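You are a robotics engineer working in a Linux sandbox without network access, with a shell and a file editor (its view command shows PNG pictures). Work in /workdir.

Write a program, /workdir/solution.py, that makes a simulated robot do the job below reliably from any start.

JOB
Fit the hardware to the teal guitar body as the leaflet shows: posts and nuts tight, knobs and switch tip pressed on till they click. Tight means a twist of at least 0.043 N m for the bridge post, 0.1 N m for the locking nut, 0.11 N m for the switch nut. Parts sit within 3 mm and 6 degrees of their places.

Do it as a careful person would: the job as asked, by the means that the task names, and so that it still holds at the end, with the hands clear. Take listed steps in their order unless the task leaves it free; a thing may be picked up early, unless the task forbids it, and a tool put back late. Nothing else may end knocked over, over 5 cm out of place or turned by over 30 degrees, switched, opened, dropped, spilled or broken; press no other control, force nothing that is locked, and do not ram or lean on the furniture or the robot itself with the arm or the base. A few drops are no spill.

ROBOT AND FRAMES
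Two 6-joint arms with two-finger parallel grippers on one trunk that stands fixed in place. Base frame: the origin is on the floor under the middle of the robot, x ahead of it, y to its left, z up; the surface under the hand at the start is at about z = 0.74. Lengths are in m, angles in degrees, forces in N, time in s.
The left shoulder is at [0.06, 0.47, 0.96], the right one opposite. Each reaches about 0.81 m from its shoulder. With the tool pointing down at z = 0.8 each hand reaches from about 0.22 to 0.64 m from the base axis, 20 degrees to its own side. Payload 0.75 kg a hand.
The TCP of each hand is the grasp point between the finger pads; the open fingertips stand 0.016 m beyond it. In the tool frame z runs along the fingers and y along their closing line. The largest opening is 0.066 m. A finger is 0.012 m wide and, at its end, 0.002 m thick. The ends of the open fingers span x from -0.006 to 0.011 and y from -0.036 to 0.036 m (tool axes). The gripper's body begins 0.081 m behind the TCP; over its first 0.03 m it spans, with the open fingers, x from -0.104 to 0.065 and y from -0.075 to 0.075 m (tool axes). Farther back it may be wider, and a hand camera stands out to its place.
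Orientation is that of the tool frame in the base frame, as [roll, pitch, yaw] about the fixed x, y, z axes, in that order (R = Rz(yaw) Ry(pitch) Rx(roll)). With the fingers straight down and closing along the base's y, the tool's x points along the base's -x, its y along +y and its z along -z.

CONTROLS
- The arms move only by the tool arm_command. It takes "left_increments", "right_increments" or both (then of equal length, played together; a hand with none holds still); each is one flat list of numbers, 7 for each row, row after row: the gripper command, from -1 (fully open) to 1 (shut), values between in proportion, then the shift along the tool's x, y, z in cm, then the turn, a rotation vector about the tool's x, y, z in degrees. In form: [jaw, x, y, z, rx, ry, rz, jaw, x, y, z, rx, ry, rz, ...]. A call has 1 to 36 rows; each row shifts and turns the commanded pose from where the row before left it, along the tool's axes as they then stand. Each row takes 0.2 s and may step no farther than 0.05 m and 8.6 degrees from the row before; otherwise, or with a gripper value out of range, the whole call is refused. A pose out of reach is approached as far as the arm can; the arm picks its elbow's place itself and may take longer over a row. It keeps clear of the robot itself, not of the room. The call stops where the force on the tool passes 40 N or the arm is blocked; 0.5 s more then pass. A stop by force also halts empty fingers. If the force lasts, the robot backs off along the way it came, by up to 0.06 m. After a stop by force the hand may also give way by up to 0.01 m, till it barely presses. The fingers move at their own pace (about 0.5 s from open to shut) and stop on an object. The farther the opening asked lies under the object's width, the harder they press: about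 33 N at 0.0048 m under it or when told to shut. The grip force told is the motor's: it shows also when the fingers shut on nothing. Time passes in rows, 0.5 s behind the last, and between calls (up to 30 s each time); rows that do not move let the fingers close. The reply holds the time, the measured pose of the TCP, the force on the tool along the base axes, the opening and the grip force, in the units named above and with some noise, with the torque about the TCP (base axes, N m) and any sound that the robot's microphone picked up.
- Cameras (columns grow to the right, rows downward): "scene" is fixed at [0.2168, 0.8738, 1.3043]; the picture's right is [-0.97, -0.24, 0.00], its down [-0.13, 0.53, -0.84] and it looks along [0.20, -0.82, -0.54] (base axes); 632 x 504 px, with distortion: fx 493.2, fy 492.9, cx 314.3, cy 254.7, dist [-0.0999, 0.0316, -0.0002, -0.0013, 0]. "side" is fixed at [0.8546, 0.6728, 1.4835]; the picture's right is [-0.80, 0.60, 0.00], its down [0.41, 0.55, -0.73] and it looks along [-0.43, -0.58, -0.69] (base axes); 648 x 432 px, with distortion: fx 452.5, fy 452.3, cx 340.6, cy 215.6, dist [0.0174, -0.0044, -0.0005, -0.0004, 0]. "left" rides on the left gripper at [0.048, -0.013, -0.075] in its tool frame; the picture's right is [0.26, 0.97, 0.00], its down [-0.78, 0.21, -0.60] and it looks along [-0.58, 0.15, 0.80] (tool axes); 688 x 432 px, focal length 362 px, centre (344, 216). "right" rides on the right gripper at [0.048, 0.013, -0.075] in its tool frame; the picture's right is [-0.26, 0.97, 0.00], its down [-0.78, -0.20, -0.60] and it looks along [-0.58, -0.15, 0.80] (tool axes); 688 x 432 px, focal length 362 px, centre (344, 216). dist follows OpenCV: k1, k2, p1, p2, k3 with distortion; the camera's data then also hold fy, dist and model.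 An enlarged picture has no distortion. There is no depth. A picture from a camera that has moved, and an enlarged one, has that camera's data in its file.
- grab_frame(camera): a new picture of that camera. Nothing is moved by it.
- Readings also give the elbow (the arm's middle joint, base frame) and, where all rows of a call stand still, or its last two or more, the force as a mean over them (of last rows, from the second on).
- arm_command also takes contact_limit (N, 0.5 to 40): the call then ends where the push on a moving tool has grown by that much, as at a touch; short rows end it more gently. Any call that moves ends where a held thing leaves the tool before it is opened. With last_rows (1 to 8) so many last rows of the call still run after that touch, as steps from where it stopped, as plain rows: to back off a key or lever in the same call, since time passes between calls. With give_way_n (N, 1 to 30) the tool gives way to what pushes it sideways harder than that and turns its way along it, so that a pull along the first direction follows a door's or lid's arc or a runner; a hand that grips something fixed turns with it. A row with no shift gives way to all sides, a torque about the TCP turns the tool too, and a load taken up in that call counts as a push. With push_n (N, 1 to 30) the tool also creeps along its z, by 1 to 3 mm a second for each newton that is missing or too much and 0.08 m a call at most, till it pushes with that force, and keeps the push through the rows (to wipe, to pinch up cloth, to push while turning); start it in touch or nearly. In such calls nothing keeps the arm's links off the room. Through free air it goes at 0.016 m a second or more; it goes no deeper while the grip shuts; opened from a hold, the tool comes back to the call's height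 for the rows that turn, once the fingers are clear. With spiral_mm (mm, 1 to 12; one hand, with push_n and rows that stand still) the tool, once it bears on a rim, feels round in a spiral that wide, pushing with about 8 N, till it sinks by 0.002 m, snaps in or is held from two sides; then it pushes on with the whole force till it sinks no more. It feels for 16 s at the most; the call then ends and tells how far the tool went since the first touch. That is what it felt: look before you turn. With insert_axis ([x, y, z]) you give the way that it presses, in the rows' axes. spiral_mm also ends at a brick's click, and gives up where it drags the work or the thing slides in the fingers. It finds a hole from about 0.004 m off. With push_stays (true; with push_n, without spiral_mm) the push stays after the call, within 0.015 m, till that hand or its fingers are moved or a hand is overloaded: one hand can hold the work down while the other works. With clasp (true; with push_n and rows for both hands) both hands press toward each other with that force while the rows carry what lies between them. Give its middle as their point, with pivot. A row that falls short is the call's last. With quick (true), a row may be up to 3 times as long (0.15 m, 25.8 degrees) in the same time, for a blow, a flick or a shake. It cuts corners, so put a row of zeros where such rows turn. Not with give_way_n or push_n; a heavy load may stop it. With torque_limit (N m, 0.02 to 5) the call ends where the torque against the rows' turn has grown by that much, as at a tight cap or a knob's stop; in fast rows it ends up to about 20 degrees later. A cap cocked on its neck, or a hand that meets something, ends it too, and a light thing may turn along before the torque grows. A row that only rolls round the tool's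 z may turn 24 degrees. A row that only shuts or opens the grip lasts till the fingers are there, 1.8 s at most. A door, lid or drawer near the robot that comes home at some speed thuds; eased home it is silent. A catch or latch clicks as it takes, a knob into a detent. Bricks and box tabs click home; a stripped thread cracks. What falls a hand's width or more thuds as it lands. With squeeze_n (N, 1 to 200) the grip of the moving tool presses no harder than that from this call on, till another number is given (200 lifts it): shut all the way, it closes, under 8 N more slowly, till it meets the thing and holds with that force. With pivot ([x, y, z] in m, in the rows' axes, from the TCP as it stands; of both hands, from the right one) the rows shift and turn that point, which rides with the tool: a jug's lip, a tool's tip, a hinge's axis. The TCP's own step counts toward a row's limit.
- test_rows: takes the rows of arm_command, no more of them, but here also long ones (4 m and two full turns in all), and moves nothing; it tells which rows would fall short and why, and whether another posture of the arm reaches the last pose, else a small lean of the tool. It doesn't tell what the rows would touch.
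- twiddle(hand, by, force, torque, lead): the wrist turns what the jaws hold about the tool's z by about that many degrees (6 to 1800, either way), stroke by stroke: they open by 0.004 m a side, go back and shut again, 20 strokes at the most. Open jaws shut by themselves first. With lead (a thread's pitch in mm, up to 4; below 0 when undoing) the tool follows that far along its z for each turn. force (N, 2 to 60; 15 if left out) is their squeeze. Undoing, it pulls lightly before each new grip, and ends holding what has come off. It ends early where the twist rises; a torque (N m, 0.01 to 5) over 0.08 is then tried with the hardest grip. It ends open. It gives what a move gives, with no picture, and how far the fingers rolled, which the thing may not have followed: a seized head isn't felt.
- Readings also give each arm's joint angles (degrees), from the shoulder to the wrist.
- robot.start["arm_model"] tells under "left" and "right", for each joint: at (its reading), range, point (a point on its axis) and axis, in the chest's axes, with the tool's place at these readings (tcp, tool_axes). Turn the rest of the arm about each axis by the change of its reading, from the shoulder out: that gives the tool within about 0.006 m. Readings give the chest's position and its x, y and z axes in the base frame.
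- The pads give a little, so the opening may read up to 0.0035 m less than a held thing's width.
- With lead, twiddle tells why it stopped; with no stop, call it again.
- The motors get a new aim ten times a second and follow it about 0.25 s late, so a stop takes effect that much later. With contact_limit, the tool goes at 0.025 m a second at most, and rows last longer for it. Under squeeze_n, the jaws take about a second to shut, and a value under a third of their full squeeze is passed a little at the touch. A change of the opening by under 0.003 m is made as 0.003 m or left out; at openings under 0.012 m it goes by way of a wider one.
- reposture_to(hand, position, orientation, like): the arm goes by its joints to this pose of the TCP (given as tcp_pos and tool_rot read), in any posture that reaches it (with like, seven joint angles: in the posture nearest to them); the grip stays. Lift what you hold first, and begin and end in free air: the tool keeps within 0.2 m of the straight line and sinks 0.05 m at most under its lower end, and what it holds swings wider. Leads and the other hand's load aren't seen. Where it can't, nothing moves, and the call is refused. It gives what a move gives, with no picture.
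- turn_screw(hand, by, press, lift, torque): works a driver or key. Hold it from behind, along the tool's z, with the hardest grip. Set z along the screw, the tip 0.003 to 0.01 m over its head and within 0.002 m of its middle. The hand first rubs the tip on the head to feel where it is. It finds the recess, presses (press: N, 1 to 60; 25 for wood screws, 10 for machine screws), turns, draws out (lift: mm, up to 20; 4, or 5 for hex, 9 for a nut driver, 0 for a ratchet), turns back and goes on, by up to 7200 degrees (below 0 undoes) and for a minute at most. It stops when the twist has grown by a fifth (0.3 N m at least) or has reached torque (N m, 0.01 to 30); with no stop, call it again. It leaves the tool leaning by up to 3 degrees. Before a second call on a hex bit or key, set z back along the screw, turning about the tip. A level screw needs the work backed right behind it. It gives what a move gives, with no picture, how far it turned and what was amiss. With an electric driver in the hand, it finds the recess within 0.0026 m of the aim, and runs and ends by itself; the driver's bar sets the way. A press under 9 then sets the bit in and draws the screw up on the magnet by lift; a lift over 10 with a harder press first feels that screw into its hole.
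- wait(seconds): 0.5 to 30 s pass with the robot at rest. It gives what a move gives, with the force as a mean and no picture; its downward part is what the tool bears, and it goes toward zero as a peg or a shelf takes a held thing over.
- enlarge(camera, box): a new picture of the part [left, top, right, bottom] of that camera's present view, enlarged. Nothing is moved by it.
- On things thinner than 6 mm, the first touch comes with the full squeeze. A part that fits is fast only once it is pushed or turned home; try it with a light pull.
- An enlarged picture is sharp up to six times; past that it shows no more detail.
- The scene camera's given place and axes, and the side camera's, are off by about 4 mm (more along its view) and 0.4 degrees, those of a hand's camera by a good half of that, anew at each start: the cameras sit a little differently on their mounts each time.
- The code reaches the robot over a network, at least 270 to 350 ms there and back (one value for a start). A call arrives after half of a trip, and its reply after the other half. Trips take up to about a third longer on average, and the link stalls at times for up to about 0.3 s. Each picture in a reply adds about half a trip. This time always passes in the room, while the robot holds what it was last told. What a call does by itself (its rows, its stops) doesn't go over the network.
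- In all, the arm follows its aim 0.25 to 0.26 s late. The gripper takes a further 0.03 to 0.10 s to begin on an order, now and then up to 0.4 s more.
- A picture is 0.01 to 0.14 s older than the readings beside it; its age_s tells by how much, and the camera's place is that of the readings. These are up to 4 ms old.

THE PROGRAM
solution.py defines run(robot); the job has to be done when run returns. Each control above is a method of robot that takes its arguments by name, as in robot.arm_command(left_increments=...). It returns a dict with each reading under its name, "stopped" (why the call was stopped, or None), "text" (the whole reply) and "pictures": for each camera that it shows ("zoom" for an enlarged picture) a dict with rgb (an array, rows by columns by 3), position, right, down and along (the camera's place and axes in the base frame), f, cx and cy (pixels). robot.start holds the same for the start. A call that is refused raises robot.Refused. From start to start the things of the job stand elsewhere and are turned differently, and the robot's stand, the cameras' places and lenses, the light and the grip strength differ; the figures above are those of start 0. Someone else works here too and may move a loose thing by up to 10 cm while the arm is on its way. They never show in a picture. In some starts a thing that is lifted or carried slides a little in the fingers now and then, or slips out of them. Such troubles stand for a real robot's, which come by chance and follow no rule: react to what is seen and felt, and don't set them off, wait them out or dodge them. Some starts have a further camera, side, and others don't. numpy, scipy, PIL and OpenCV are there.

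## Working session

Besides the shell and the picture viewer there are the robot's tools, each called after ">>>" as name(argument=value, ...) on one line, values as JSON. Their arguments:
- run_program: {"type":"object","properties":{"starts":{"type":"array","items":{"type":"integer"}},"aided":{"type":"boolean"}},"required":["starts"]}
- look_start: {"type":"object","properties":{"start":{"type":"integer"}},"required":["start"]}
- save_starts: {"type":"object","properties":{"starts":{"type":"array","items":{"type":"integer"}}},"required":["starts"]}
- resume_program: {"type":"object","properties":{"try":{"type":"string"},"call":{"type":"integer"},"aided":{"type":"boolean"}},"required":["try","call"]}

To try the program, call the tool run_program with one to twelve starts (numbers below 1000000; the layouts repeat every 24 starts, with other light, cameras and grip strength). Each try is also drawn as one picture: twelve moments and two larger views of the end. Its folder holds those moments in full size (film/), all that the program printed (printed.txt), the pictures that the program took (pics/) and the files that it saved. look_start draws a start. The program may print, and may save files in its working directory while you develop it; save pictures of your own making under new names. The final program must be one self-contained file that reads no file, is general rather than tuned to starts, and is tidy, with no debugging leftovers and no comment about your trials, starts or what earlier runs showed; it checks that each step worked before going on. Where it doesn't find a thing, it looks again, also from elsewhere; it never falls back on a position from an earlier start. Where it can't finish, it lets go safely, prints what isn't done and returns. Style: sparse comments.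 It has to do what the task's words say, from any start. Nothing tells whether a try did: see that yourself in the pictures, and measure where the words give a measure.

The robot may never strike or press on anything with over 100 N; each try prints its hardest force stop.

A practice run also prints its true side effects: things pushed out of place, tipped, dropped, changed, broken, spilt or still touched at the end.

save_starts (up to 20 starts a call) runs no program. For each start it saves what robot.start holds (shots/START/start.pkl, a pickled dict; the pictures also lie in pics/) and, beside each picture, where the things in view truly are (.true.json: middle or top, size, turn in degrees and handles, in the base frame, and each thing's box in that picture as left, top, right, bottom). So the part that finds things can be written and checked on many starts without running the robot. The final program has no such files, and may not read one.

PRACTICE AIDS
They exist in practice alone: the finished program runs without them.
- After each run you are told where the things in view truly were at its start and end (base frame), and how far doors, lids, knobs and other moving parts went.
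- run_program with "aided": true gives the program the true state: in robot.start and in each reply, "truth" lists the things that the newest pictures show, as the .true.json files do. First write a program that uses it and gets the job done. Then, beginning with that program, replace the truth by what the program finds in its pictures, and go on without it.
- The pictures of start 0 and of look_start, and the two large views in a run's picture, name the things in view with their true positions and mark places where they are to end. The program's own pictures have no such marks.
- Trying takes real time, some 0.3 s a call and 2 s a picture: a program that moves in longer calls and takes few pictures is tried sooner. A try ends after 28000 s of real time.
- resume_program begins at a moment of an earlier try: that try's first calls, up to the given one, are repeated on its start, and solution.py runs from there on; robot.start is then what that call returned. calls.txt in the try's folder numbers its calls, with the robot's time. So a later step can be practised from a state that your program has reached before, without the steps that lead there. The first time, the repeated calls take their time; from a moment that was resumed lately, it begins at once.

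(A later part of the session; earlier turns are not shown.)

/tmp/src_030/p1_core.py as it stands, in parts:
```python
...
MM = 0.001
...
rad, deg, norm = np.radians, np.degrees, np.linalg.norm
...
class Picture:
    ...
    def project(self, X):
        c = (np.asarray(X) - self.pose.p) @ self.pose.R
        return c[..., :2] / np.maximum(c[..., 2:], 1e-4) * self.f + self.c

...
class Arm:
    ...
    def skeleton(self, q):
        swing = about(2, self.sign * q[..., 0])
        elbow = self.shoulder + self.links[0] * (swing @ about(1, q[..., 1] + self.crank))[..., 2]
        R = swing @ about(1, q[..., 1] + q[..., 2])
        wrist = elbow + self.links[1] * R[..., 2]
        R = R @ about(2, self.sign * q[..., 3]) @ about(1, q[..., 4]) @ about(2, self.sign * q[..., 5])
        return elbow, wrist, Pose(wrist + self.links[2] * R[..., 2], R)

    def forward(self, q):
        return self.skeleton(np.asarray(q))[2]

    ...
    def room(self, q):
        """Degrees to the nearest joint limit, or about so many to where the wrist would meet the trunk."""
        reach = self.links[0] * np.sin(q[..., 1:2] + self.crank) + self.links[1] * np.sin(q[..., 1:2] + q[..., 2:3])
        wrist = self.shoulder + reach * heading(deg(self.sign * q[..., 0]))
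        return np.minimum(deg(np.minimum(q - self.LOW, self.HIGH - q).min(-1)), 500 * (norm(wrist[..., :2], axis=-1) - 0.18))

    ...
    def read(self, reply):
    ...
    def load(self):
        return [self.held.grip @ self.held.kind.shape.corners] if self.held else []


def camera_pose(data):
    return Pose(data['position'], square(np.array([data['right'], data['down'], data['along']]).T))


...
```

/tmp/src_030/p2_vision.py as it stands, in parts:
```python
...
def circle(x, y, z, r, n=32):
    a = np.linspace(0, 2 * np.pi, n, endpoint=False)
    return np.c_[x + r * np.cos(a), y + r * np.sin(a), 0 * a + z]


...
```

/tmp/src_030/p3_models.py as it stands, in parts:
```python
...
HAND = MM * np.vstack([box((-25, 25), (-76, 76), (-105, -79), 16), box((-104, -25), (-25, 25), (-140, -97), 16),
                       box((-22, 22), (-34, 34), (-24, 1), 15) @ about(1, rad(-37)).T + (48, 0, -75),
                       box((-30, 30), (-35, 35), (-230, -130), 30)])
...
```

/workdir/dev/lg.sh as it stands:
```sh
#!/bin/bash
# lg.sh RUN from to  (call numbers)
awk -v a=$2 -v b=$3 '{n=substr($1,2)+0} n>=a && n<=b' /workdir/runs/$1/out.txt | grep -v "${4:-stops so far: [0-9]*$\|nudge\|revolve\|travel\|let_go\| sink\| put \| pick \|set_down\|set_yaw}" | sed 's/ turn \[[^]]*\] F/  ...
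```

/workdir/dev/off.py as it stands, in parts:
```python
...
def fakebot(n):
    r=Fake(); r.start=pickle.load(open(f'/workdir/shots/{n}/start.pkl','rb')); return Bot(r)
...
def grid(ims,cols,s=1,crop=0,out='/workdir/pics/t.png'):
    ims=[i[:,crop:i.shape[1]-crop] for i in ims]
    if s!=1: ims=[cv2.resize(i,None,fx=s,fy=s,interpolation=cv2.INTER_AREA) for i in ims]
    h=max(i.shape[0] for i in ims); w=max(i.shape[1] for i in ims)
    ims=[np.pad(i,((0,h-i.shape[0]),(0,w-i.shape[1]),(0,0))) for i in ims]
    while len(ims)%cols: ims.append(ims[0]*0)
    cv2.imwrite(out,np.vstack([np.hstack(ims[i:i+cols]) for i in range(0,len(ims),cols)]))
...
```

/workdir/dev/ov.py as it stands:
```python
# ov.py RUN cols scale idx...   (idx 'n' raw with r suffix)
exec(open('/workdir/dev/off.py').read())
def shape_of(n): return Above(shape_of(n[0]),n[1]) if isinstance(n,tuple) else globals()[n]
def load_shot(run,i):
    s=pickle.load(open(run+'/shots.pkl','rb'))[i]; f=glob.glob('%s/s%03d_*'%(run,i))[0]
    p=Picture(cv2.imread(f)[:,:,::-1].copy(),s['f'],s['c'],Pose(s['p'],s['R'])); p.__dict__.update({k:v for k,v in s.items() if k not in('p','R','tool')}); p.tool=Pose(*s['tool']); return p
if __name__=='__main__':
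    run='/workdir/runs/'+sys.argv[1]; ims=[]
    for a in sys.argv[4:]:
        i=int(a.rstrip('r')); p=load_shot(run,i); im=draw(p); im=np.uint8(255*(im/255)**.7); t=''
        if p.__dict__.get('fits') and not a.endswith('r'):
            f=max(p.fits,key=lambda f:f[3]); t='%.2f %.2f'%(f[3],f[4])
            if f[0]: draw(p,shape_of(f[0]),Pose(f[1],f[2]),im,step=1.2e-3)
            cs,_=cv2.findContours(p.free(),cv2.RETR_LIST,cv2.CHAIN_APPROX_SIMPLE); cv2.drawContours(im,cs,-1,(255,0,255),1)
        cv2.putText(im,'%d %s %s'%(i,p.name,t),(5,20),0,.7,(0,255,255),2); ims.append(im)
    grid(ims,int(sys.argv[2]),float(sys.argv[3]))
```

```bash
cd /workdir; dev/lg.sh 030_start39 535 564 "stops so far: [0-9]*$\|revolve" | cut -c1-130; python dev/ov.py 030_start39 3 0.6 151 152 153 154 236 261
```

```text
[535 975s] travel 10s left q[ 50. 14. 135. -47. 29. -67.] open 27.0 sq 0
[537 976s] spot 0s (P[330.5 292.2 747.7] t89.6 y-158.4, 0.3922) s154 was P[330.6 291.3 747.3] t89.6 y-158.0
[538 978s] set_y2s miss [-0.57 1.7 0.04] turn [ 0.42 0.21 -0.11]
[539 980s] nudge [ 0.09 2.06 -4.49] got [-0.35 0.42 -2.77] strain [ 0.51 1.61 -0.92] F [ 0.8 -0.6 1.5]
[540 981s] nudge [ 0.43 1.64 -3.1 ] got [-0.2 0.27 -0.17] strain [ 1.1 2.85 -3.91] F [ 1.2 -0.8 1.6]
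[541 983s] nudge [ 0.63 1.37 -3.01] got [-0.2 0.23 -0.12] strain [ 2.9 2.71 -6.2 ] F [-0.4 -0.9 1.2]
[543 985s] nudge [ 0.93 1.18 -2.78] got [1.75 1.03 0.27] strain [0. 0. 0.] F [-2. 1.2 -0.7]
[544 987s] >> arm_command left hand out of reach, approached as far as the arm can: row 3 (row 3: the arm would meet the robot's b
[545 988s] nudge [-0.82 0.15 -7. ] got [ 2.33 -2.85 -0.67] strain [0. 0. 0.] F [-1. 1.2 -2.2]
[546 989s] nudge [-3.14 3. -2.38] got [-1.58 1.93 -1. ] strain [-0.87 0.37 -0.35] F [ 2. -1.8 -1.4]
[547 991s] nudge [-1.56 1.07 -1.38] got [-0.12 -0.03 -0.01] strain [-2.45 1.64 -1.23] F [ 2.4 -3.1 -1.5]
[548 992s] nudge [-1.44 1.11 -1.37] got [-0.24 -0.08 0.04] strain [-3.69 2.88 -2.25] F [ 1.7 -1.2 -2.2]
[550 994s] nudge [-2.08 3.01 -2.37] got [ 1.98 -1.48 0.25] strain [-1.62 3.11 -1.37] F [ 0.5 -1. 0.2]
[552 997s] nudge [-4.39 5.72 -3.04] got [-1.55 2.66 -1.27] strain [-0.67 1.32 -0.56] F [ 1.5 -2.5 -1.9]
[553 998s] nudge [-2.84 3.06 -1.8 ] got [-0.93 0.73 0.22] strain [-1.17 2.06 -0.88] F [ 2.7 -1.5 -2.2]
[554 1000s] nudge [-1.91 2.33 -2.02] got [-0.09 0.09 -0.01] strain [-3.31 4.37 -2.82] F [ 1.6 -1.2 -2.1]
[556 1003s] nudge [-4.91 6.69 -4.42] got [-1.39 2.84 -2.05] strain [-2.61 4. -2.68] F [ 1.1 -1.4 0.4]
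[558 1006s] nudge [-5.96 8.25 -5.05] got [-3.51 4.01 -2.35] strain [-0.66 3.61 -1.31] F [ 3.2 -2.1 -2.1]
[560 1009s] nudge [-3.27 8.12 -4.77] got [-0.01 4.04 -2.17] strain [ 0.09 3.77 -1.39] F [ 1.1 -1.5 -0.3]
[562 1012s] nudge [-2.95 7.41 -4.33] got [ 0.5 2.84 -1.77] strain [ 1.86 3.02 -0.48] F [ 1.2 -1.9 -0.3]
[563 1013s] home TROUBLE the hand did not get there
[563 1013s] pick TROUBLE the hand did not get there
```

View /workdir/pics/t.png

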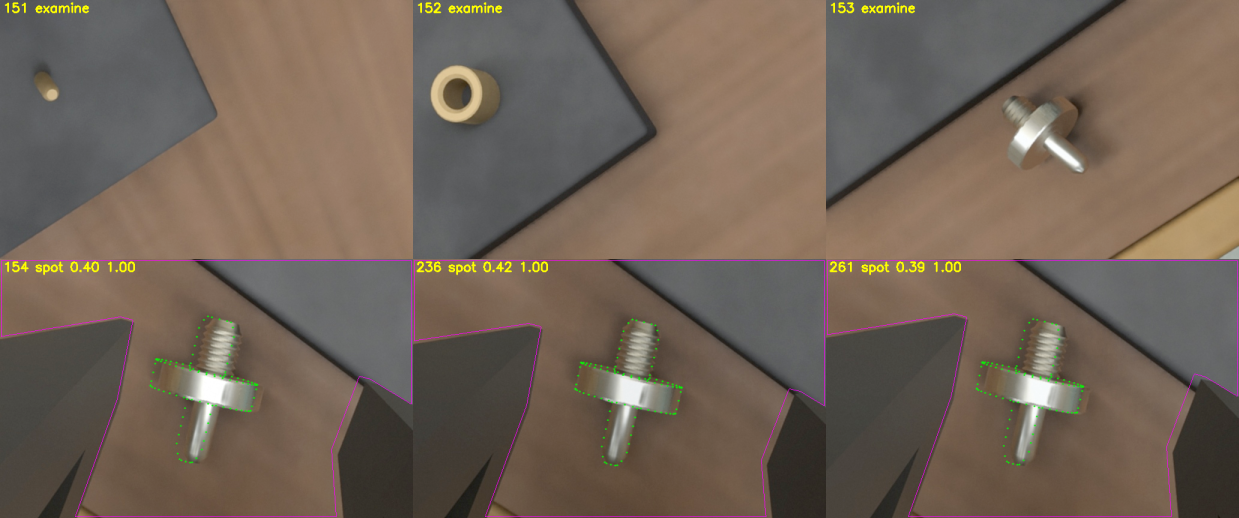

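```bash
cd /workdir; grep " inspect \|>> arm_command.*reach" runs/030_start39/out.txt | sed 's/  */ /g; s/tilt /t/g; s/yaw /y/g' | cut -c1-330 | head -16; grep -h "would meet\|out of reach" runs/0[23]*/out.txt | sed 's/.*(row [0-9]*: //' | cut -c1-110 | sed 's/[0-9.]\+/N/g' | sort | uniq -c | sort -rn | head; cat > /tmp/t.py <<'EOF'
exec(open('/workdir/dev/off.py').read())
import os
b=fakebot(15); print(b.left.links,b.left.shoulder,deg(b.left.crank))
out=[]
for f in sorted(glob.glob('/workdir/runs/0[123]*/log.pkl')):
    try: L=pickle.load(open(f,'rb'))
    except Exception: continue
    for e in L:
        t=e['r'].get('text','')
        if 'would meet' in t and 'qs' in e:
            for a,q in zip(b.arms,e['qs']):
                if a.side+' hand out' in t:
                    el,w,T=a.skeleton(q); H=T@HAND
                    print(f.split('/')[-2],e['n'],a.side,np.round(deg(q)),'wrist',np.round(w/MM),'r %.0f'%(norm(w[:2])/MM),'elbow',np.round(el/MM),'hand r %.0f'%(norm(H[:,:2],axis=1).min()/MM),'room %.0f'%a.room(q),t.split('would meet')[1][:40].split(')')[0])
EOF
OMP_NUM_THREADS=1 python /tmp/t.py | head -40
```

```text
[544 987s] >> arm_command left hand out of reach, approached as far as the arm can: row 3 (row 3: the arm would meet the robot's body; short by 0.004 m and 0.0 degrees)
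[572 1033s] inspect 16s () 
[596 1086s] inspect 21s () 
[602 1100s] inspect 15s () 
[608 1115s] inspect 14s () 
[614 1128s] inspect 14s () 
[737 1357s] >> arm_command left hand out of reach, approached as far as the arm can: row 2 (row 2: the arm would meet the robot's body; short by 0.004 m and 0.0 degrees)
[739 1360s] >> arm_command left hand out of reach, approached as far as the arm can: row 2 (row 2: the arm would meet the robot's body; short by 0.004 m and 0.0 degrees)
[741 1362s] >> arm_command left hand out of reach, approached as far as the arm can: row 2 (row 2: the arm would meet the robot's body; short by 0.004 m and 0.0 degrees)
[744 1366s] >> arm_command left hand out of reach, approached as far as the arm can: row 2 (row 2: the arm would meet the robot's body; short by 0.004 m and 0.0 degrees)
[746 1368s] >> arm_command left hand out of reach, approached as far as the arm can: row 2 (row 2: the arm would meet the robot's body; short by 0.003 m and 0.0 degrees)
[748 1371s] >> arm_command left hand out of reach, approached as far as the arm can: row 2 (row 2: the arm would meet the robot's body; short by 0.004 m and 0.0 degrees)
[766 1400s] inspect 13s ((12.69, P[330.7 291.6 746.8] t89.9 y-160.0, bridge post)) 
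[790 1460s] inspect 22s () 
[796 1473s] inspect 13s () 
[802 1486s] inspect 13s () 
     10 the arm would meet the robot's body; short by N m and N degrees)
      3 the arm would meet the other arm; short by N m and N degrees)
(np.float64(0.30588692355182495), np.float64(0.2999501458576075), np.float64(0.19975807868519363)) [0.06 0.47 0.96] 11.218794849033499Traceback (most recent call last):
  File "/tmp/t.py", line 9, in <module>
    t=e['r'].get('text','')
      ~^^^^^
TypeError: tuple indices must be integers or slices, not str
```

```bash
cd /workdir; sed -i "s/    for e in L:/    for e in (L if isinstance(L,list) and L and isinstance(L[0],dict) and 'r' in L[0] else ()):/" /tmp/t.py; OMP_NUM_THREADS=1 python /tmp/t.py | head -40
```

```text
(np.float64(0.30588692355182495), np.float64(0.2999501458576075), np.float64(0.19975807868519363)) [0.06 0.47 0.96] 11.218794849033499
024_start18 16 left [ 75.  41.  91. -69.  57. -55.] wrist [178.  21. 948.] r 179 elbow [ 121.  237. 1148.] hand r 137 room -0  the robot's body; short by 0.004 m and 
024_start18 19 left [ 75.  42.  92. -70.  56. -53.] wrist [177.  24. 935.] r 178 elbow [ 122.  233. 1143.] hand r 136 room -1  the robot's body; short by 0.005 m and 
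024_start18 24 right [ 79.  31.  76. -32.  73.  89.] wrist [ 153.   13. 1103.] r 153 elbow [  98. -270. 1188.] hand r 111 room -13  the other arm; short by 0.007 m and 0.0
024_start9 171 right [ 61.  23.  80. -27.  71.  70.] wrist [ 288.  -66. 1147.] r 295 elbow [ 144. -320. 1213.] hand r 251 room 48  the other arm; short by 0.018 m and 1.0
024_start9 246 left [ 65.  22.  83. -29.  69.  76.] wrist [ 256.   56. 1137.] r 263 elbow [ 132.  318. 1215.] hand r 218 room 41  the other arm; short by 0.033 m and 2.0
030_start39 544 left [ 50.  17. 136. -54.  26. -59.] wrist [242. 255. 962.] r 351 elbow [ 154.  359. 1229.] hand r 272 room 14  the robot's body; short by 0.004 m and 
030_start39 737 left [ 49.  18. 136. -54.  24. -60.] wrist [244. 255. 957.] r 353 elbow [ 158.  356. 1226.] hand r 273 room 12  the robot's body; short by 0.004 m and 
030_start39 739 left [ 49.  18. 136. -55.  24. -59.] wrist [244. 255. 957.] r 353 elbow [ 158.  356. 1226.] hand r 273 room 12  the robot's body; short by 0.004 m and 
030_start39 741 left [ 49.  18. 136. -56.  23. -58.] wrist [244. 255. 957.] r 353 elbow [ 158.  356. 1226.] hand r 272 room 11  the robot's body; short by 0.004 m and 
030_start39 744 left [ 49.  17. 138. -58.  23. -56.] wrist [238. 263. 961.] r 354 elbow [ 153.  362. 1231.] hand r 274 room 11  the robot's body; short by 0.004 m and 
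030_start39 746 left [ 49.  17. 138. -59.  22. -55.] wrist [238. 263. 961.] r 354 elbow [ 153.  362. 1231.] hand r 273 room 10  the robot's body; short by 0.003 m and 
030_start39 748 left [ 49.  17. 138. -60.  22. -53.] wrist [238. 262. 961.] r 354 elbow [ 153.  362. 1231.] hand r 273 room 10  the robot's body; short by 0.004 m and 
030_start39 813 left [ 51.  17. 135. -54.  27. -59.] wrist [240. 251. 964.] r 347 elbow [ 152.  358. 1230.] hand r 269 room 15  the robot's body; short by 0.004 m and 
```

```bash
cd /workdir; ls runs/030_start39/film | head -20; python - <<'EOF'
import cv2,numpy as np
a=cv2.imread('/workdir/start0/pics/000_scene.png'); b=cv2.imread('/workdir/start0/pics/000_side.png')
h=max(a.shape[0],b.shape[0]); cv2.imwrite('/workdir/pics/t.png',np.hstack([np.pad(i,((0,h-i.shape[0]),(0,0),(0,0))) for i in (a,b)]))
EOF
```

```text
00_0s.png
01_76s.png
02_147s.png
03_319s.png
04_507s.png
05_865s.png
06_1065s.png
07_1463s.png
08_1800s.png
09_2460s.png
10_2880s.png
11_3216s.png
```

View /workdir/pics/t.png

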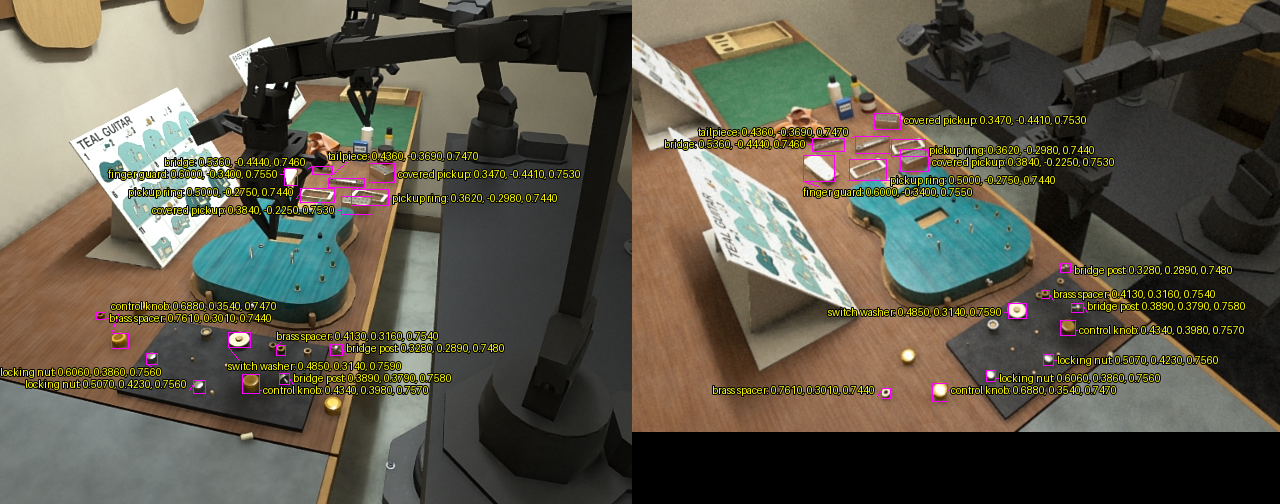

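```bash
cd /workdir; cat > /tmp/t.py <<'EOF'
exec(open('/workdir/dev/off.py').read())
st=pickle.load(open('/workdir/shots/0/start.pkl','rb'))
P=[]
for n in ('scene','side'):
    d=st['pictures'][n]; K=np.array([[d['f'],0,d['cx']],[0,d.get('fy',d['f']),d['cy']],[0,0,1]]); p=Picture(cv2.undistort(d['rgb'],K,np.array(d['dist'])),d['f'],(d['cx'],d['cy']),camera_pose(d)); P.append(p)
ims=[]
for p in P:
    im=np.uint8(255*(p.rgb[:,:,::-1]/255.)**.5).copy()
    for x,z,c in ((.17,.833,(0,255,0)),(.19,.77,(0,0,255))):
        for u in p.project(np.c_[np.full(60,x),np.linspace(-.6,.6,60),np.full(60,z)]): cv2.circle(im,(int(u[0]),int(u[1])),1,c,-1)
    ims.append(im)
grid(ims,2)
b=fakebot(15); a=b.left
for q in ([50,17,136,-54,26,-59],[49,17,138,-60,22,-53],[51,17,135,-54,27,-59]):
    T=a.forward(rad(q)); H=T@HAND; i=np.argsort(H[:,0]+np.maximum(H[:,2]-.833,0))[:2]; print(H[i]/MM,HAND[i]/MM)
EOF
python /tmp/t.py
```

```text
[[182.83 250.65 825.65]
 [177.29 249.34 838.8 ]] [[-104.    -25.    -97.  ]
 [-104.    -25.   -111.33]]
[[175.3  254.14 834.35]
 [180.9  254.79 821.18]] [[-104.    -25.   -111.33]
 [-104.    -25.    -97.  ]]
[[183.88 244.87 827.25]
 [178.14 243.59 840.32]] [[-104.    -25.    -97.  ]
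 [-104.    -25.   -111.33]]
```

View /workdir/pics/t.png

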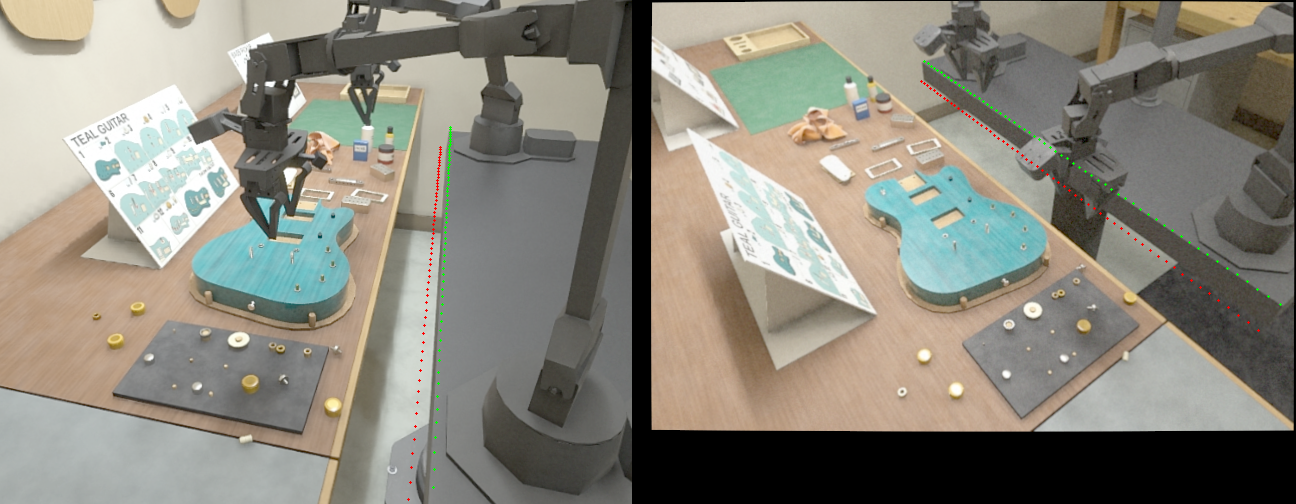

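```bash
cd /workdir; wc -l src/*.py; cat src/p1_core.py
```

```text
   420 src/p1_core.py
   263 src/p2_vision.py
   100 src/p3_models.py
   161 src/p4_calibrate.py
   219 src/p5_world.py
   136 src/p6_motion.py
   314 src/p7_find.py
   262 src/p8_plan.py
   418 src/p9_skills.py
   162 src/pA_job.py
  2455 total
"""Fits the hardware to the teal guitar body in the order of the leaflet."""
import itertools

import cv2
import numpy as np
from scipy.sparse import coo_matrix
from scipy.sparse.csgraph import connected_components
from scipy.spatial.distance import cdist
from scipy.spatial.transform import Rotation

MM = 0.001
UP = np.array([0., 0., 1.])
JOINTS = [0, 1, 3, 4, 5, 6]
WIDE = 0.066
BENCH = 0.74
rad, deg, norm = np.radians, np.degrees, np.linalg.norm


class Trouble(Exception):
    """A step did not work and may be tried again."""


def require(condition, complaint):
    if not condition:
        raise Trouble(complaint)


# ---------------------------------------------------------------- geometry

def unit(v):
    v = np.asarray(v, float)
    return v / np.maximum(norm(v, axis=-1, keepdims=True), 1e-12)


def turn(v):
    return Rotation.from_rotvec(v).as_matrix()


def rotvec(R):
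    return Rotation.from_matrix(R).as_rotvec()


def about(k, angle):
    c, s = np.cos(angle), np.sin(angle)
    i, j = (k + 1) % 3, (k + 2) % 3
    R = np.zeros(np.shape(angle) + (3, 3))
    R[..., k, k], R[..., i, i], R[..., j, j], R[..., j, i], R[..., i, j] = 1, c, c, s, -s
    return R


def flip(R):
    return np.swapaxes(R, -1, -2)


def apply(R, v):
    return (R @ np.asarray(v, float)[..., None])[..., 0]


def square(M):
    U, _, V = np.linalg.svd(M)
    return U @ V


def heading(a):
    return about(2, rad(a))[..., 0]


def bearing(v):
    return deg(np.arctan2(v[..., 1], v[..., 0]))


def wrap(a):
    return (a + 180) % 360 - 180


def angle_between(a, b):
    return deg(np.arccos(np.clip(np.sum(unit(a) * unit(b), -1), -1, 1)))


def hand_axes(yaw=0., lean=0., roll=0.):
    """Fingers down and swung forward by lean, the camera looking toward the bearing yaw."""
    return about(2, rad(yaw)) @ about(0, rad(roll)) @ about(1, rad(180 - np.asarray(lean, float)))


class Pose:
    def __init__(self, p=(0, 0, 0), R=np.eye(3)):
        self.p, self.R = np.array(p, float), np.array(R, float)

    def __matmul__(self, other):
        if isinstance(other, Pose):
            return Pose(self.p + apply(self.R, other.p), self.R @ other.R)
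        return self.p + apply(self.R, other)

    def __add__(self, shift):
        return Pose(self.p + shift, self.R)

    def __getitem__(self, i):
        shape = np.broadcast_shapes(self.p.shape[:-1], self.R.shape[:-2])
        return Pose(np.broadcast_to(self.p, shape + (3,))[i], np.broadcast_to(self.R, shape + (3, 3))[i])

    @property
    def inv(self):
        return Pose(-apply(flip(self.R), self.p), flip(self.R))

    @property
    def axis(self):
        return self.R[..., 2]

    def turned(self, R, point):
        return Pose(point + apply(R, self.p - point), R @ self.R)


# ---------------------------------------------------------------- pictures

def gradients(rgb):
    gx, gy = (cv2.Sobel(rgb, cv2.CV_32F, *d, scale=1 / 8) for d in ((1, 0), (0, 1)))
    return np.dstack([cv2.transform(a * b, np.full((1, 3), 1 / 3)) for a, b in ((gx, gx), (gx, gy), (gy, gy))])


class Picture:
    copies = {}

    def __init__(self, rgb, f, centre, pose):
        self.rgb, self.f, self.c, self.pose = rgb, f, np.array(centre, float), pose
        self.fingers, self.levels = [], {}

    def project(self, X):
        c = (np.asarray(X) - self.pose.p) @ self.pose.R
        return c[..., :2] / np.maximum(c[..., 2:], 1e-4) * self.f + self.c

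    def ray(self, uv):
        uv = (np.asarray(uv, float) - self.c) / self.f
        return np.concatenate([uv, np.ones_like(uv[..., :1])], -1) @ self.pose.R.T

    def on_level(self, uv, z):
        d = self.ray(uv)
        return self.pose.p + d * (z - self.pose.p[2]) / np.minimum(d[..., 2:], -1e-3)

    def grain(self, X):
        """Size of a pixel at X."""
        return max((X - self.pose.p) @ self.pose.axis, 0.02) / self.f

    def free(self):
        """Mask of what the fingers leave in view."""
        if 'free' not in self.levels:
            mask = np.zeros(self.rgb.shape[:2], np.uint8)
            mask[2:-2, 2:-2] = 1
            for corners in self.fingers:
                uv = np.clip(corners[:, :2] / np.maximum(corners[:, 2:], 5 * MM) * self.f + self.c, -3e4, 3e4)
                cv2.fillConvexPoly(mask, cv2.convexHull(uv.astype(np.int32)), 0)
            self.levels['free'] = mask
        return self.levels['free']

    def sees(self, X):
        uv = np.round(self.project(X)).astype(int)
        h, w = self.rgb.shape[:2]
        return self.free()[np.clip(uv[..., 1], 0, h - 1), np.clip(uv[..., 0], 0, w - 1)] > 0

    def shrunk(self, factor):
        """A smaller copy that carries its colour gradients; the latest copies are kept."""
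        key = self, max(0, int(round(2 * np.log2(factor))))
        small = self.copies.pop(key, None)
        if small is None:
            s = 2 ** (-key[1] / 2)
            whole = max(1, int(0.5 / s))
            rows, columns = np.array(self.rgb.shape[:2]) // whole
            coarse = cv2.resize(self.rgb[:rows * whole, :columns * whole].astype(np.float32), (columns, rows), interpolation=cv2.INTER_AREA)
            blurred, shift = cv2.GaussianBlur(coarse, (0, 0), 0.8 / s / whole), s * (whole - 1) / 2
            frame, size = np.array([[s * whole, 0, shift], [0, s * whole, shift]]), (int(self.rgb.shape[1] * s), int(self.rgb.shape[0] * s))
            small = Picture(cv2.warpAffine(blurred, frame, size, borderMode=cv2.BORDER_REPLICATE), self.f * s, self.c * s, None)
            small.fingers, small.tensor = self.fingers, gradients(small.rgb)
            while sum(p.rgb.size for p in self.copies.values()) > 3e6 or len(self.copies) > 60:
                del self.copies[next(iter(self.copies))]
        small.pose, self.copies[key] = self.pose, small
        return small


# ---------------------------------------------------------------- arms

class Arm:
    LOW = rad([-120, -60, 22, -140, 12, -169])
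    HIGH = rad([120, 70.5, 150, 140, 122, 169])
    STIFFNESS = np.array([245, 245, 245, 120, 140, 10])

    def __init__(self, bot, side):
        self.bot, self.side, self.sign = bot, side, 1 if side == 'right' else -1
        start = bot.robot.start
        model = start['arm_model'][side]
        points, q = np.array(model['point']), rad(model['at'])[JOINTS]
        self.shoulder = points[1] + start['chest position']
        upper = points[3] - points[1]
        self.links = norm(upper), norm(points[5] - points[3]), norm(model['tcp'] - points[5])
        self.crank = np.arctan2(upper @ heading(deg(self.sign * q[0])), upper[2]) - q[1]
        tool = Pose(np.add(model['tcp'], start['chest position']), square(np.array(model['tool_axes']).T))
        self.lens = tool.inv @ camera_pose(start['pictures'][side])
        self.offset, self.mount = np.zeros(6), np.zeros(6)
        self.jaw, self.held = -1., None
        self.read(start)
        self.aim, self.bias = self.q.copy(), np.zeros((2, 6))

    def skeleton(self, q):
        swing = about(2, self.sign * q[..., 0])
        elbow = self.shoulder + self.links[0] * (swing @ about(1, q[..., 1] + self.crank))[..., 2]
        R = swing @ about(1, q[..., 1] + q[..., 2])
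        wrist = elbow + self.links[1] * R[..., 2]
        R = R @ about(2, self.sign * q[..., 3]) @ about(1, q[..., 4]) @ about(2, self.sign * q[..., 5])
        return elbow, wrist, Pose(wrist + self.links[2] * R[..., 2], R)

    def forward(self, q):
        return self.skeleton(np.asarray(q))[2]

    def inverse(self, pose):
        a, b, c = self.links
        w = pose.p - c * pose.axis - self.shoulder
        swing, d = np.arctan2(w[..., 1], w[..., 0]), norm(w, axis=-1)
        bend = np.arccos(np.clip((d * d - a * a - b * b) / (2 * a * b), -1, 1))
        lift = np.arccos(w[..., 2] / d) - np.arctan2(b * np.sin(bend), a + b * np.cos(bend))
        M = flip(about(2, swing) @ about(1, lift + bend)) @ pose.R
        return np.stack([self.sign * swing, lift - self.crank, bend + self.crank,
                         self.sign * np.arctan2(M[..., 1, 2], M[..., 0, 2]), np.arccos(np.clip(M[..., 2, 2], -1, 1)),
                         self.sign * np.arctan2(M[..., 2, 1], -M[..., 2, 0])], -1)

    def tool(self, q=None):
        """Where the tool truly is at these readings."""
        return self.forward((self.q if q is None else q) + self.offset)

    def solve(self, pose):
        return self.inverse(pose) - self.offset

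    def reach(self, pose):
        """Like solve, but leans the tool about its fingertips by as much as keeps the elbow bent."""
        a, b, c = self.links
        for _ in range(3):
            wrist = pose.p - c * pose.axis - self.shoulder
            hinge = np.cross(pose.axis, unit(wrist))
            excess = norm(wrist, axis=-1, keepdims=True) - norm([a + b * np.cos(rad(26) - self.crank), b * np.sin(rad(26) - self.crank)])
            pose = pose.turned(turn(unit(hinge) * np.clip(excess / (c + PAD[2]), 0, 0.1)), pose @ PAD)
        return np.clip(self.solve(pose), self.LOW - rad(4), self.HIGH - rad(1))

    def room(self, q):
        """Degrees to the nearest joint limit, or about so many to where the wrist would meet the trunk."""
        reach = self.links[0] * np.sin(q[..., 1:2] + self.crank) + self.links[1] * np.sin(q[..., 1:2] + q[..., 2:3])
        wrist = self.shoulder + reach * heading(deg(self.sign * q[..., 0]))
        return np.minimum(deg(np.minimum(q - self.LOW, self.HIGH - q).min(-1)), 500 * (norm(wrist[..., :2], axis=-1) - 0.18))

    def eye(self):
        return Pose(self.lens.p + self.mount[:3], turn(self.mount[3:]) @ self.lens.R)

    def jacobian(self, q):
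        here, there = self.forward(q), self.forward(q + 1e-5 * np.eye(6))
        return np.c_[there.p - here.p, rotvec(there.R @ here.R.T)].T / 1e-5

    def leverage(self, q, point):
        """How each joint moves a point of the tool."""
        J = self.jacobian(q + self.offset)
        return J[:3] + np.cross(J[3:].T, self.tool(q).R @ point).T

    def read(self, reply):
        s = self.side
        q = rad(reply[s + '_joint angles'])[JOINTS]
        pose = self.forward(q)
        seen = Rotation.from_euler('xyz', reply[s + '_tool_rot'], degrees=True).as_matrix()
        weight = np.array([8, 8, 8, 1, 1, 1.])
        miss = np.r_[reply[s + '_tcp_pos'] - pose.p, rotvec(seen @ pose.R.T)]
        A = np.vstack([self.jacobian(q) * weight[:, None], np.eye(6)])
        self.q = q + np.linalg.lstsq(A, np.r_[miss * weight, np.zeros(6)], rcond=None)[0]
        self.opening, self.squeeze = reply[s + '_opening'], reply[s + '_grip_force']
        self.force = np.array(reply.get(s + '_mean force', reply[s + '_contact_force']))
        self.torque = np.array(reply[s + '_torque'])

    def rows(self, path):
        """Tool increments along a list of joint aims; a number in the list sets the jaw's opening."""
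        rows = []
        for q in path:
            if np.ndim(q) == 0:
                self.jaw = float(np.clip(1 - 2 * q / WIDE, -1, 1))
                continue
            n = 1
            while True:
                poses = self.forward(np.linspace(self.aim, q, n + 1))
                steps = poses[:-1].inv @ poses[1:]
                if norm(steps.p, axis=1).max() < (0.03 if self.held else 0.049) and deg(norm(rotvec(steps.R), axis=1)).max() < 8.5:
                    break
                n += 1
            rows += np.c_[np.full(n, self.jaw), steps.p * 100, deg(rotvec(steps.R))].tolist()
            self.aim = np.array(q)
        return rows

    def play(self, path, **options):
        rows = self.rows(path)
        for i in range(0, len(rows), 36):
            reply = self.bot.call('arm_command', **{self.side + '_increments': np.ravel(rows[i:i + 36]).tolist()}, **options)
            if reply['stopped'] or self.side + ' hand out of reach' in reply['text']:
                self.jaw = rows[i:i + 36][-1][0]
                self.reset()
                break
        return reply

    def relax(self):
        """Takes the aim back, so that it just holds the arm where it is."""
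        self.play([self.q + self.lags(self.q).mean(0)])

    def reset(self):
        """Like relax, by an absolute pose: the robot's aim drifts away from the sum of many increments."""
        self.bias = 0 * self.bias
        self.aim = self.q + self.lags(self.q).mean(0)
        pose = self.forward(self.aim)
        try:
            self.bot.call('reposture_to', hand=self.side, position=pose.p.tolist(), like=np.insert(deg(self.aim), 2, 0).tolist(),
                          orientation=Rotation.from_matrix(pose.R).as_euler('xyz', degrees=True).tolist())
        except self.bot.robot.Refused as refusal:
            print(refusal)

    def lags(self, q):
        """How far each joint's aim must lead to turn it down and to turn it up, for sag and friction."""
        reach = norm((self.skeleton(q)[1] - self.shoulder)[:2])
        sag = rad([0, -0.32 - 1.9 * reach, -0.55, 0, -0.12, 0])
        friction = rad([0.25, 0.42 + 0.85 * reach, 0.42, 0.14, 0.1, 0.33])
        return np.array([sag - friction, sag + friction]) + self.bias

    def strain(self):
        """How far the aim lies beyond the tool, more than sag and friction account for."""
        lead = self.aim - self.q
        return self.jacobian(self.q)[:3] @ (lead - np.clip(lead, *self.lags(self.q)))

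    def learn(self, before, gain):
        moved = np.array([self.q - before < -rad(0.08), self.q - before > rad(0.08)])
        miss = np.clip(self.aim - self.q - self.lags(self.q), -rad(0.5), rad(0.5)) * moved
        self.bias = self.bias + gain * (0.6 * miss + 0.4 * miss.sum(0))

    def move(self, goals, gain=0., rest=1, push=0.):
        """Goes through joint goals, aiming ahead of each and pushing straight down by push; a number among them sets the jaw's opening."""
        path, before, last, lead = [], self.q, self.q, self.aim - self.q
        for goal in goals:
            if np.ndim(goal):
                down, up = self.lags(goal)
                lead = np.where(abs(goal - last) < rad(0.03), np.clip(lead, down, up), np.where(goal > last, up, down))
                before, last, goal = last, goal, goal + lead - (push and push * self.leverage(goal, PAD)[2] / self.STIFFNESS)
            path.append(goal)
        reply = self.play(path + path[-1:] * rest)
        if not reply['stopped']:
            self.learn(self.q - (last - before) * 3, gain)
        return reply

    def nudge(self, point, shift, way, gain=0.5, give=1.5 * MM):
        """Shifts a point of the tool without turning the aim, which keeps the robot's own solver steady.

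        The three big joints are aimed through their dead bands; along way the point may miss by about give."""
        J = self.jacobian(self.aim)
        follow = np.vstack([np.eye(3), -np.linalg.solve(J[3:, 3:], J[3:, :3])])
        J = self.leverage(self.q, point)
        weight = (np.eye(3) - np.outer(way, way)) / (0.3 * MM) + np.outer(way, way) / give
        down, up = self.lags(self.q)[:, :3]
        lead = np.clip((self.aim - self.q)[:3], down, up)
        steps, best = np.arange(-60, 61) / 60 * (rad(2.2) + 4 * norm(shift)), np.zeros(3)
        for joints in ([0], [1, 2], [0], [1, 2]):
            aims = np.tile(best, (len(steps) ** len(joints), 1))
            aims[:, joints] = np.stack(np.meshgrid(*[steps] * len(joints)), -1).reshape(-1, len(joints))
            dq = aims @ follow.T
            dq[:, :3] = lead + aims - np.clip(lead + aims, down, up)
            doubt = (aims - dq[:, :3]) / (up - down) * (0.3 + 1.2 * (dq[:, :3] != 0))
            best = aims[(np.sum(((dq @ J.T - shift) @ weight) ** 2, 1) + np.sum(doubt ** 2 * (0.5, 4, 1.5), 1)).argmin()]
        if best.any():
            before, aim = self.q, self.inverse(Pose(self.forward(self.aim + follow @ best).p, self.forward(self.aim).R))
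            require(not self.play(np.linspace(self.aim, aim, 3 + int(norm(shift) / (3 * MM)))[1:])['stopped'], 'the hand was stopped')
            self.learn(before, gain)

    def grip(self, opening, **options):
        return self.play([opening, self.aim], **options)

    def look(self, at=None, half=0., at_load=False):
        """A picture from the hand camera, enlarged to half a height of half round the point at."""
        if at is None:
            data = self.bot.call('grab_frame', camera=self.side)['pictures'][self.side]
        else:
            c = (self.tool() @ self.eye()).inv @ at
            c[2] = max(c[2], 0.03)
            h = np.clip(half * 362 / c[2], 36, 215)
            w = h * 688 / 432
            u, v = np.clip(344 + 362 * c[0] / c[2], w, 688 - w), np.clip(216 + 362 * c[1] / c[2], h, 432 - h)
            box = [float(x) for x in (u - w, v - h, u + w, v + h)]
            data = self.bot.call('enlarge', camera=self.side, box=box)['pictures']['zoom']
        self.q = self.inverse(camera_pose(data) @ self.lens.inv)
        picture = Picture(data['rgb'], data['f'], (data['cx'] - 0.5, data['cy'] - 0.5), None)
        picture.arm, picture.q, picture.opening, picture.fingers = self, self.q.copy(), self.opening, self.masks(not at_load)
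        return self.place_picture(picture)

    def place_picture(self, picture):
        picture.tool = self.tool(picture.q)
        picture.pose = picture.tool @ self.eye()
        return picture

    def masks(self, load=True):
        """Corners of what stands in the camera's view, in its frame."""
        return [self.eye().inv @ corners for corners in finger_hulls(self.opening) + self.load() * load]

    def load(self):
        return [self.held.grip @ self.held.kind.shape.corners] if self.held else []


def camera_pose(data):
    return Pose(data['position'], square(np.array([data['right'], data['down'], data['along']]).T))


class Bot:
    def __init__(self, robot):
        self.robot, self.calls, self.clicks = robot, 0, 0
        self.left, self.right = self.arms = Arm(self, 'left'), Arm(self, 'right')

    def call(self, name, **arguments):
        reply = getattr(self.robot, name)(**arguments)
        self.calls += 1
        self.clicks += any(sound in reply.get('text', '').partition('heard')[2] for sound in ('snap', 'click'))
        if 'clock' in reply:
            for arm in self.arms:
                arm.read(reply)
        return reply

    def nearer(self, X):
        return min(self.arms, key=lambda arm: norm(X - arm.shoulder))
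```

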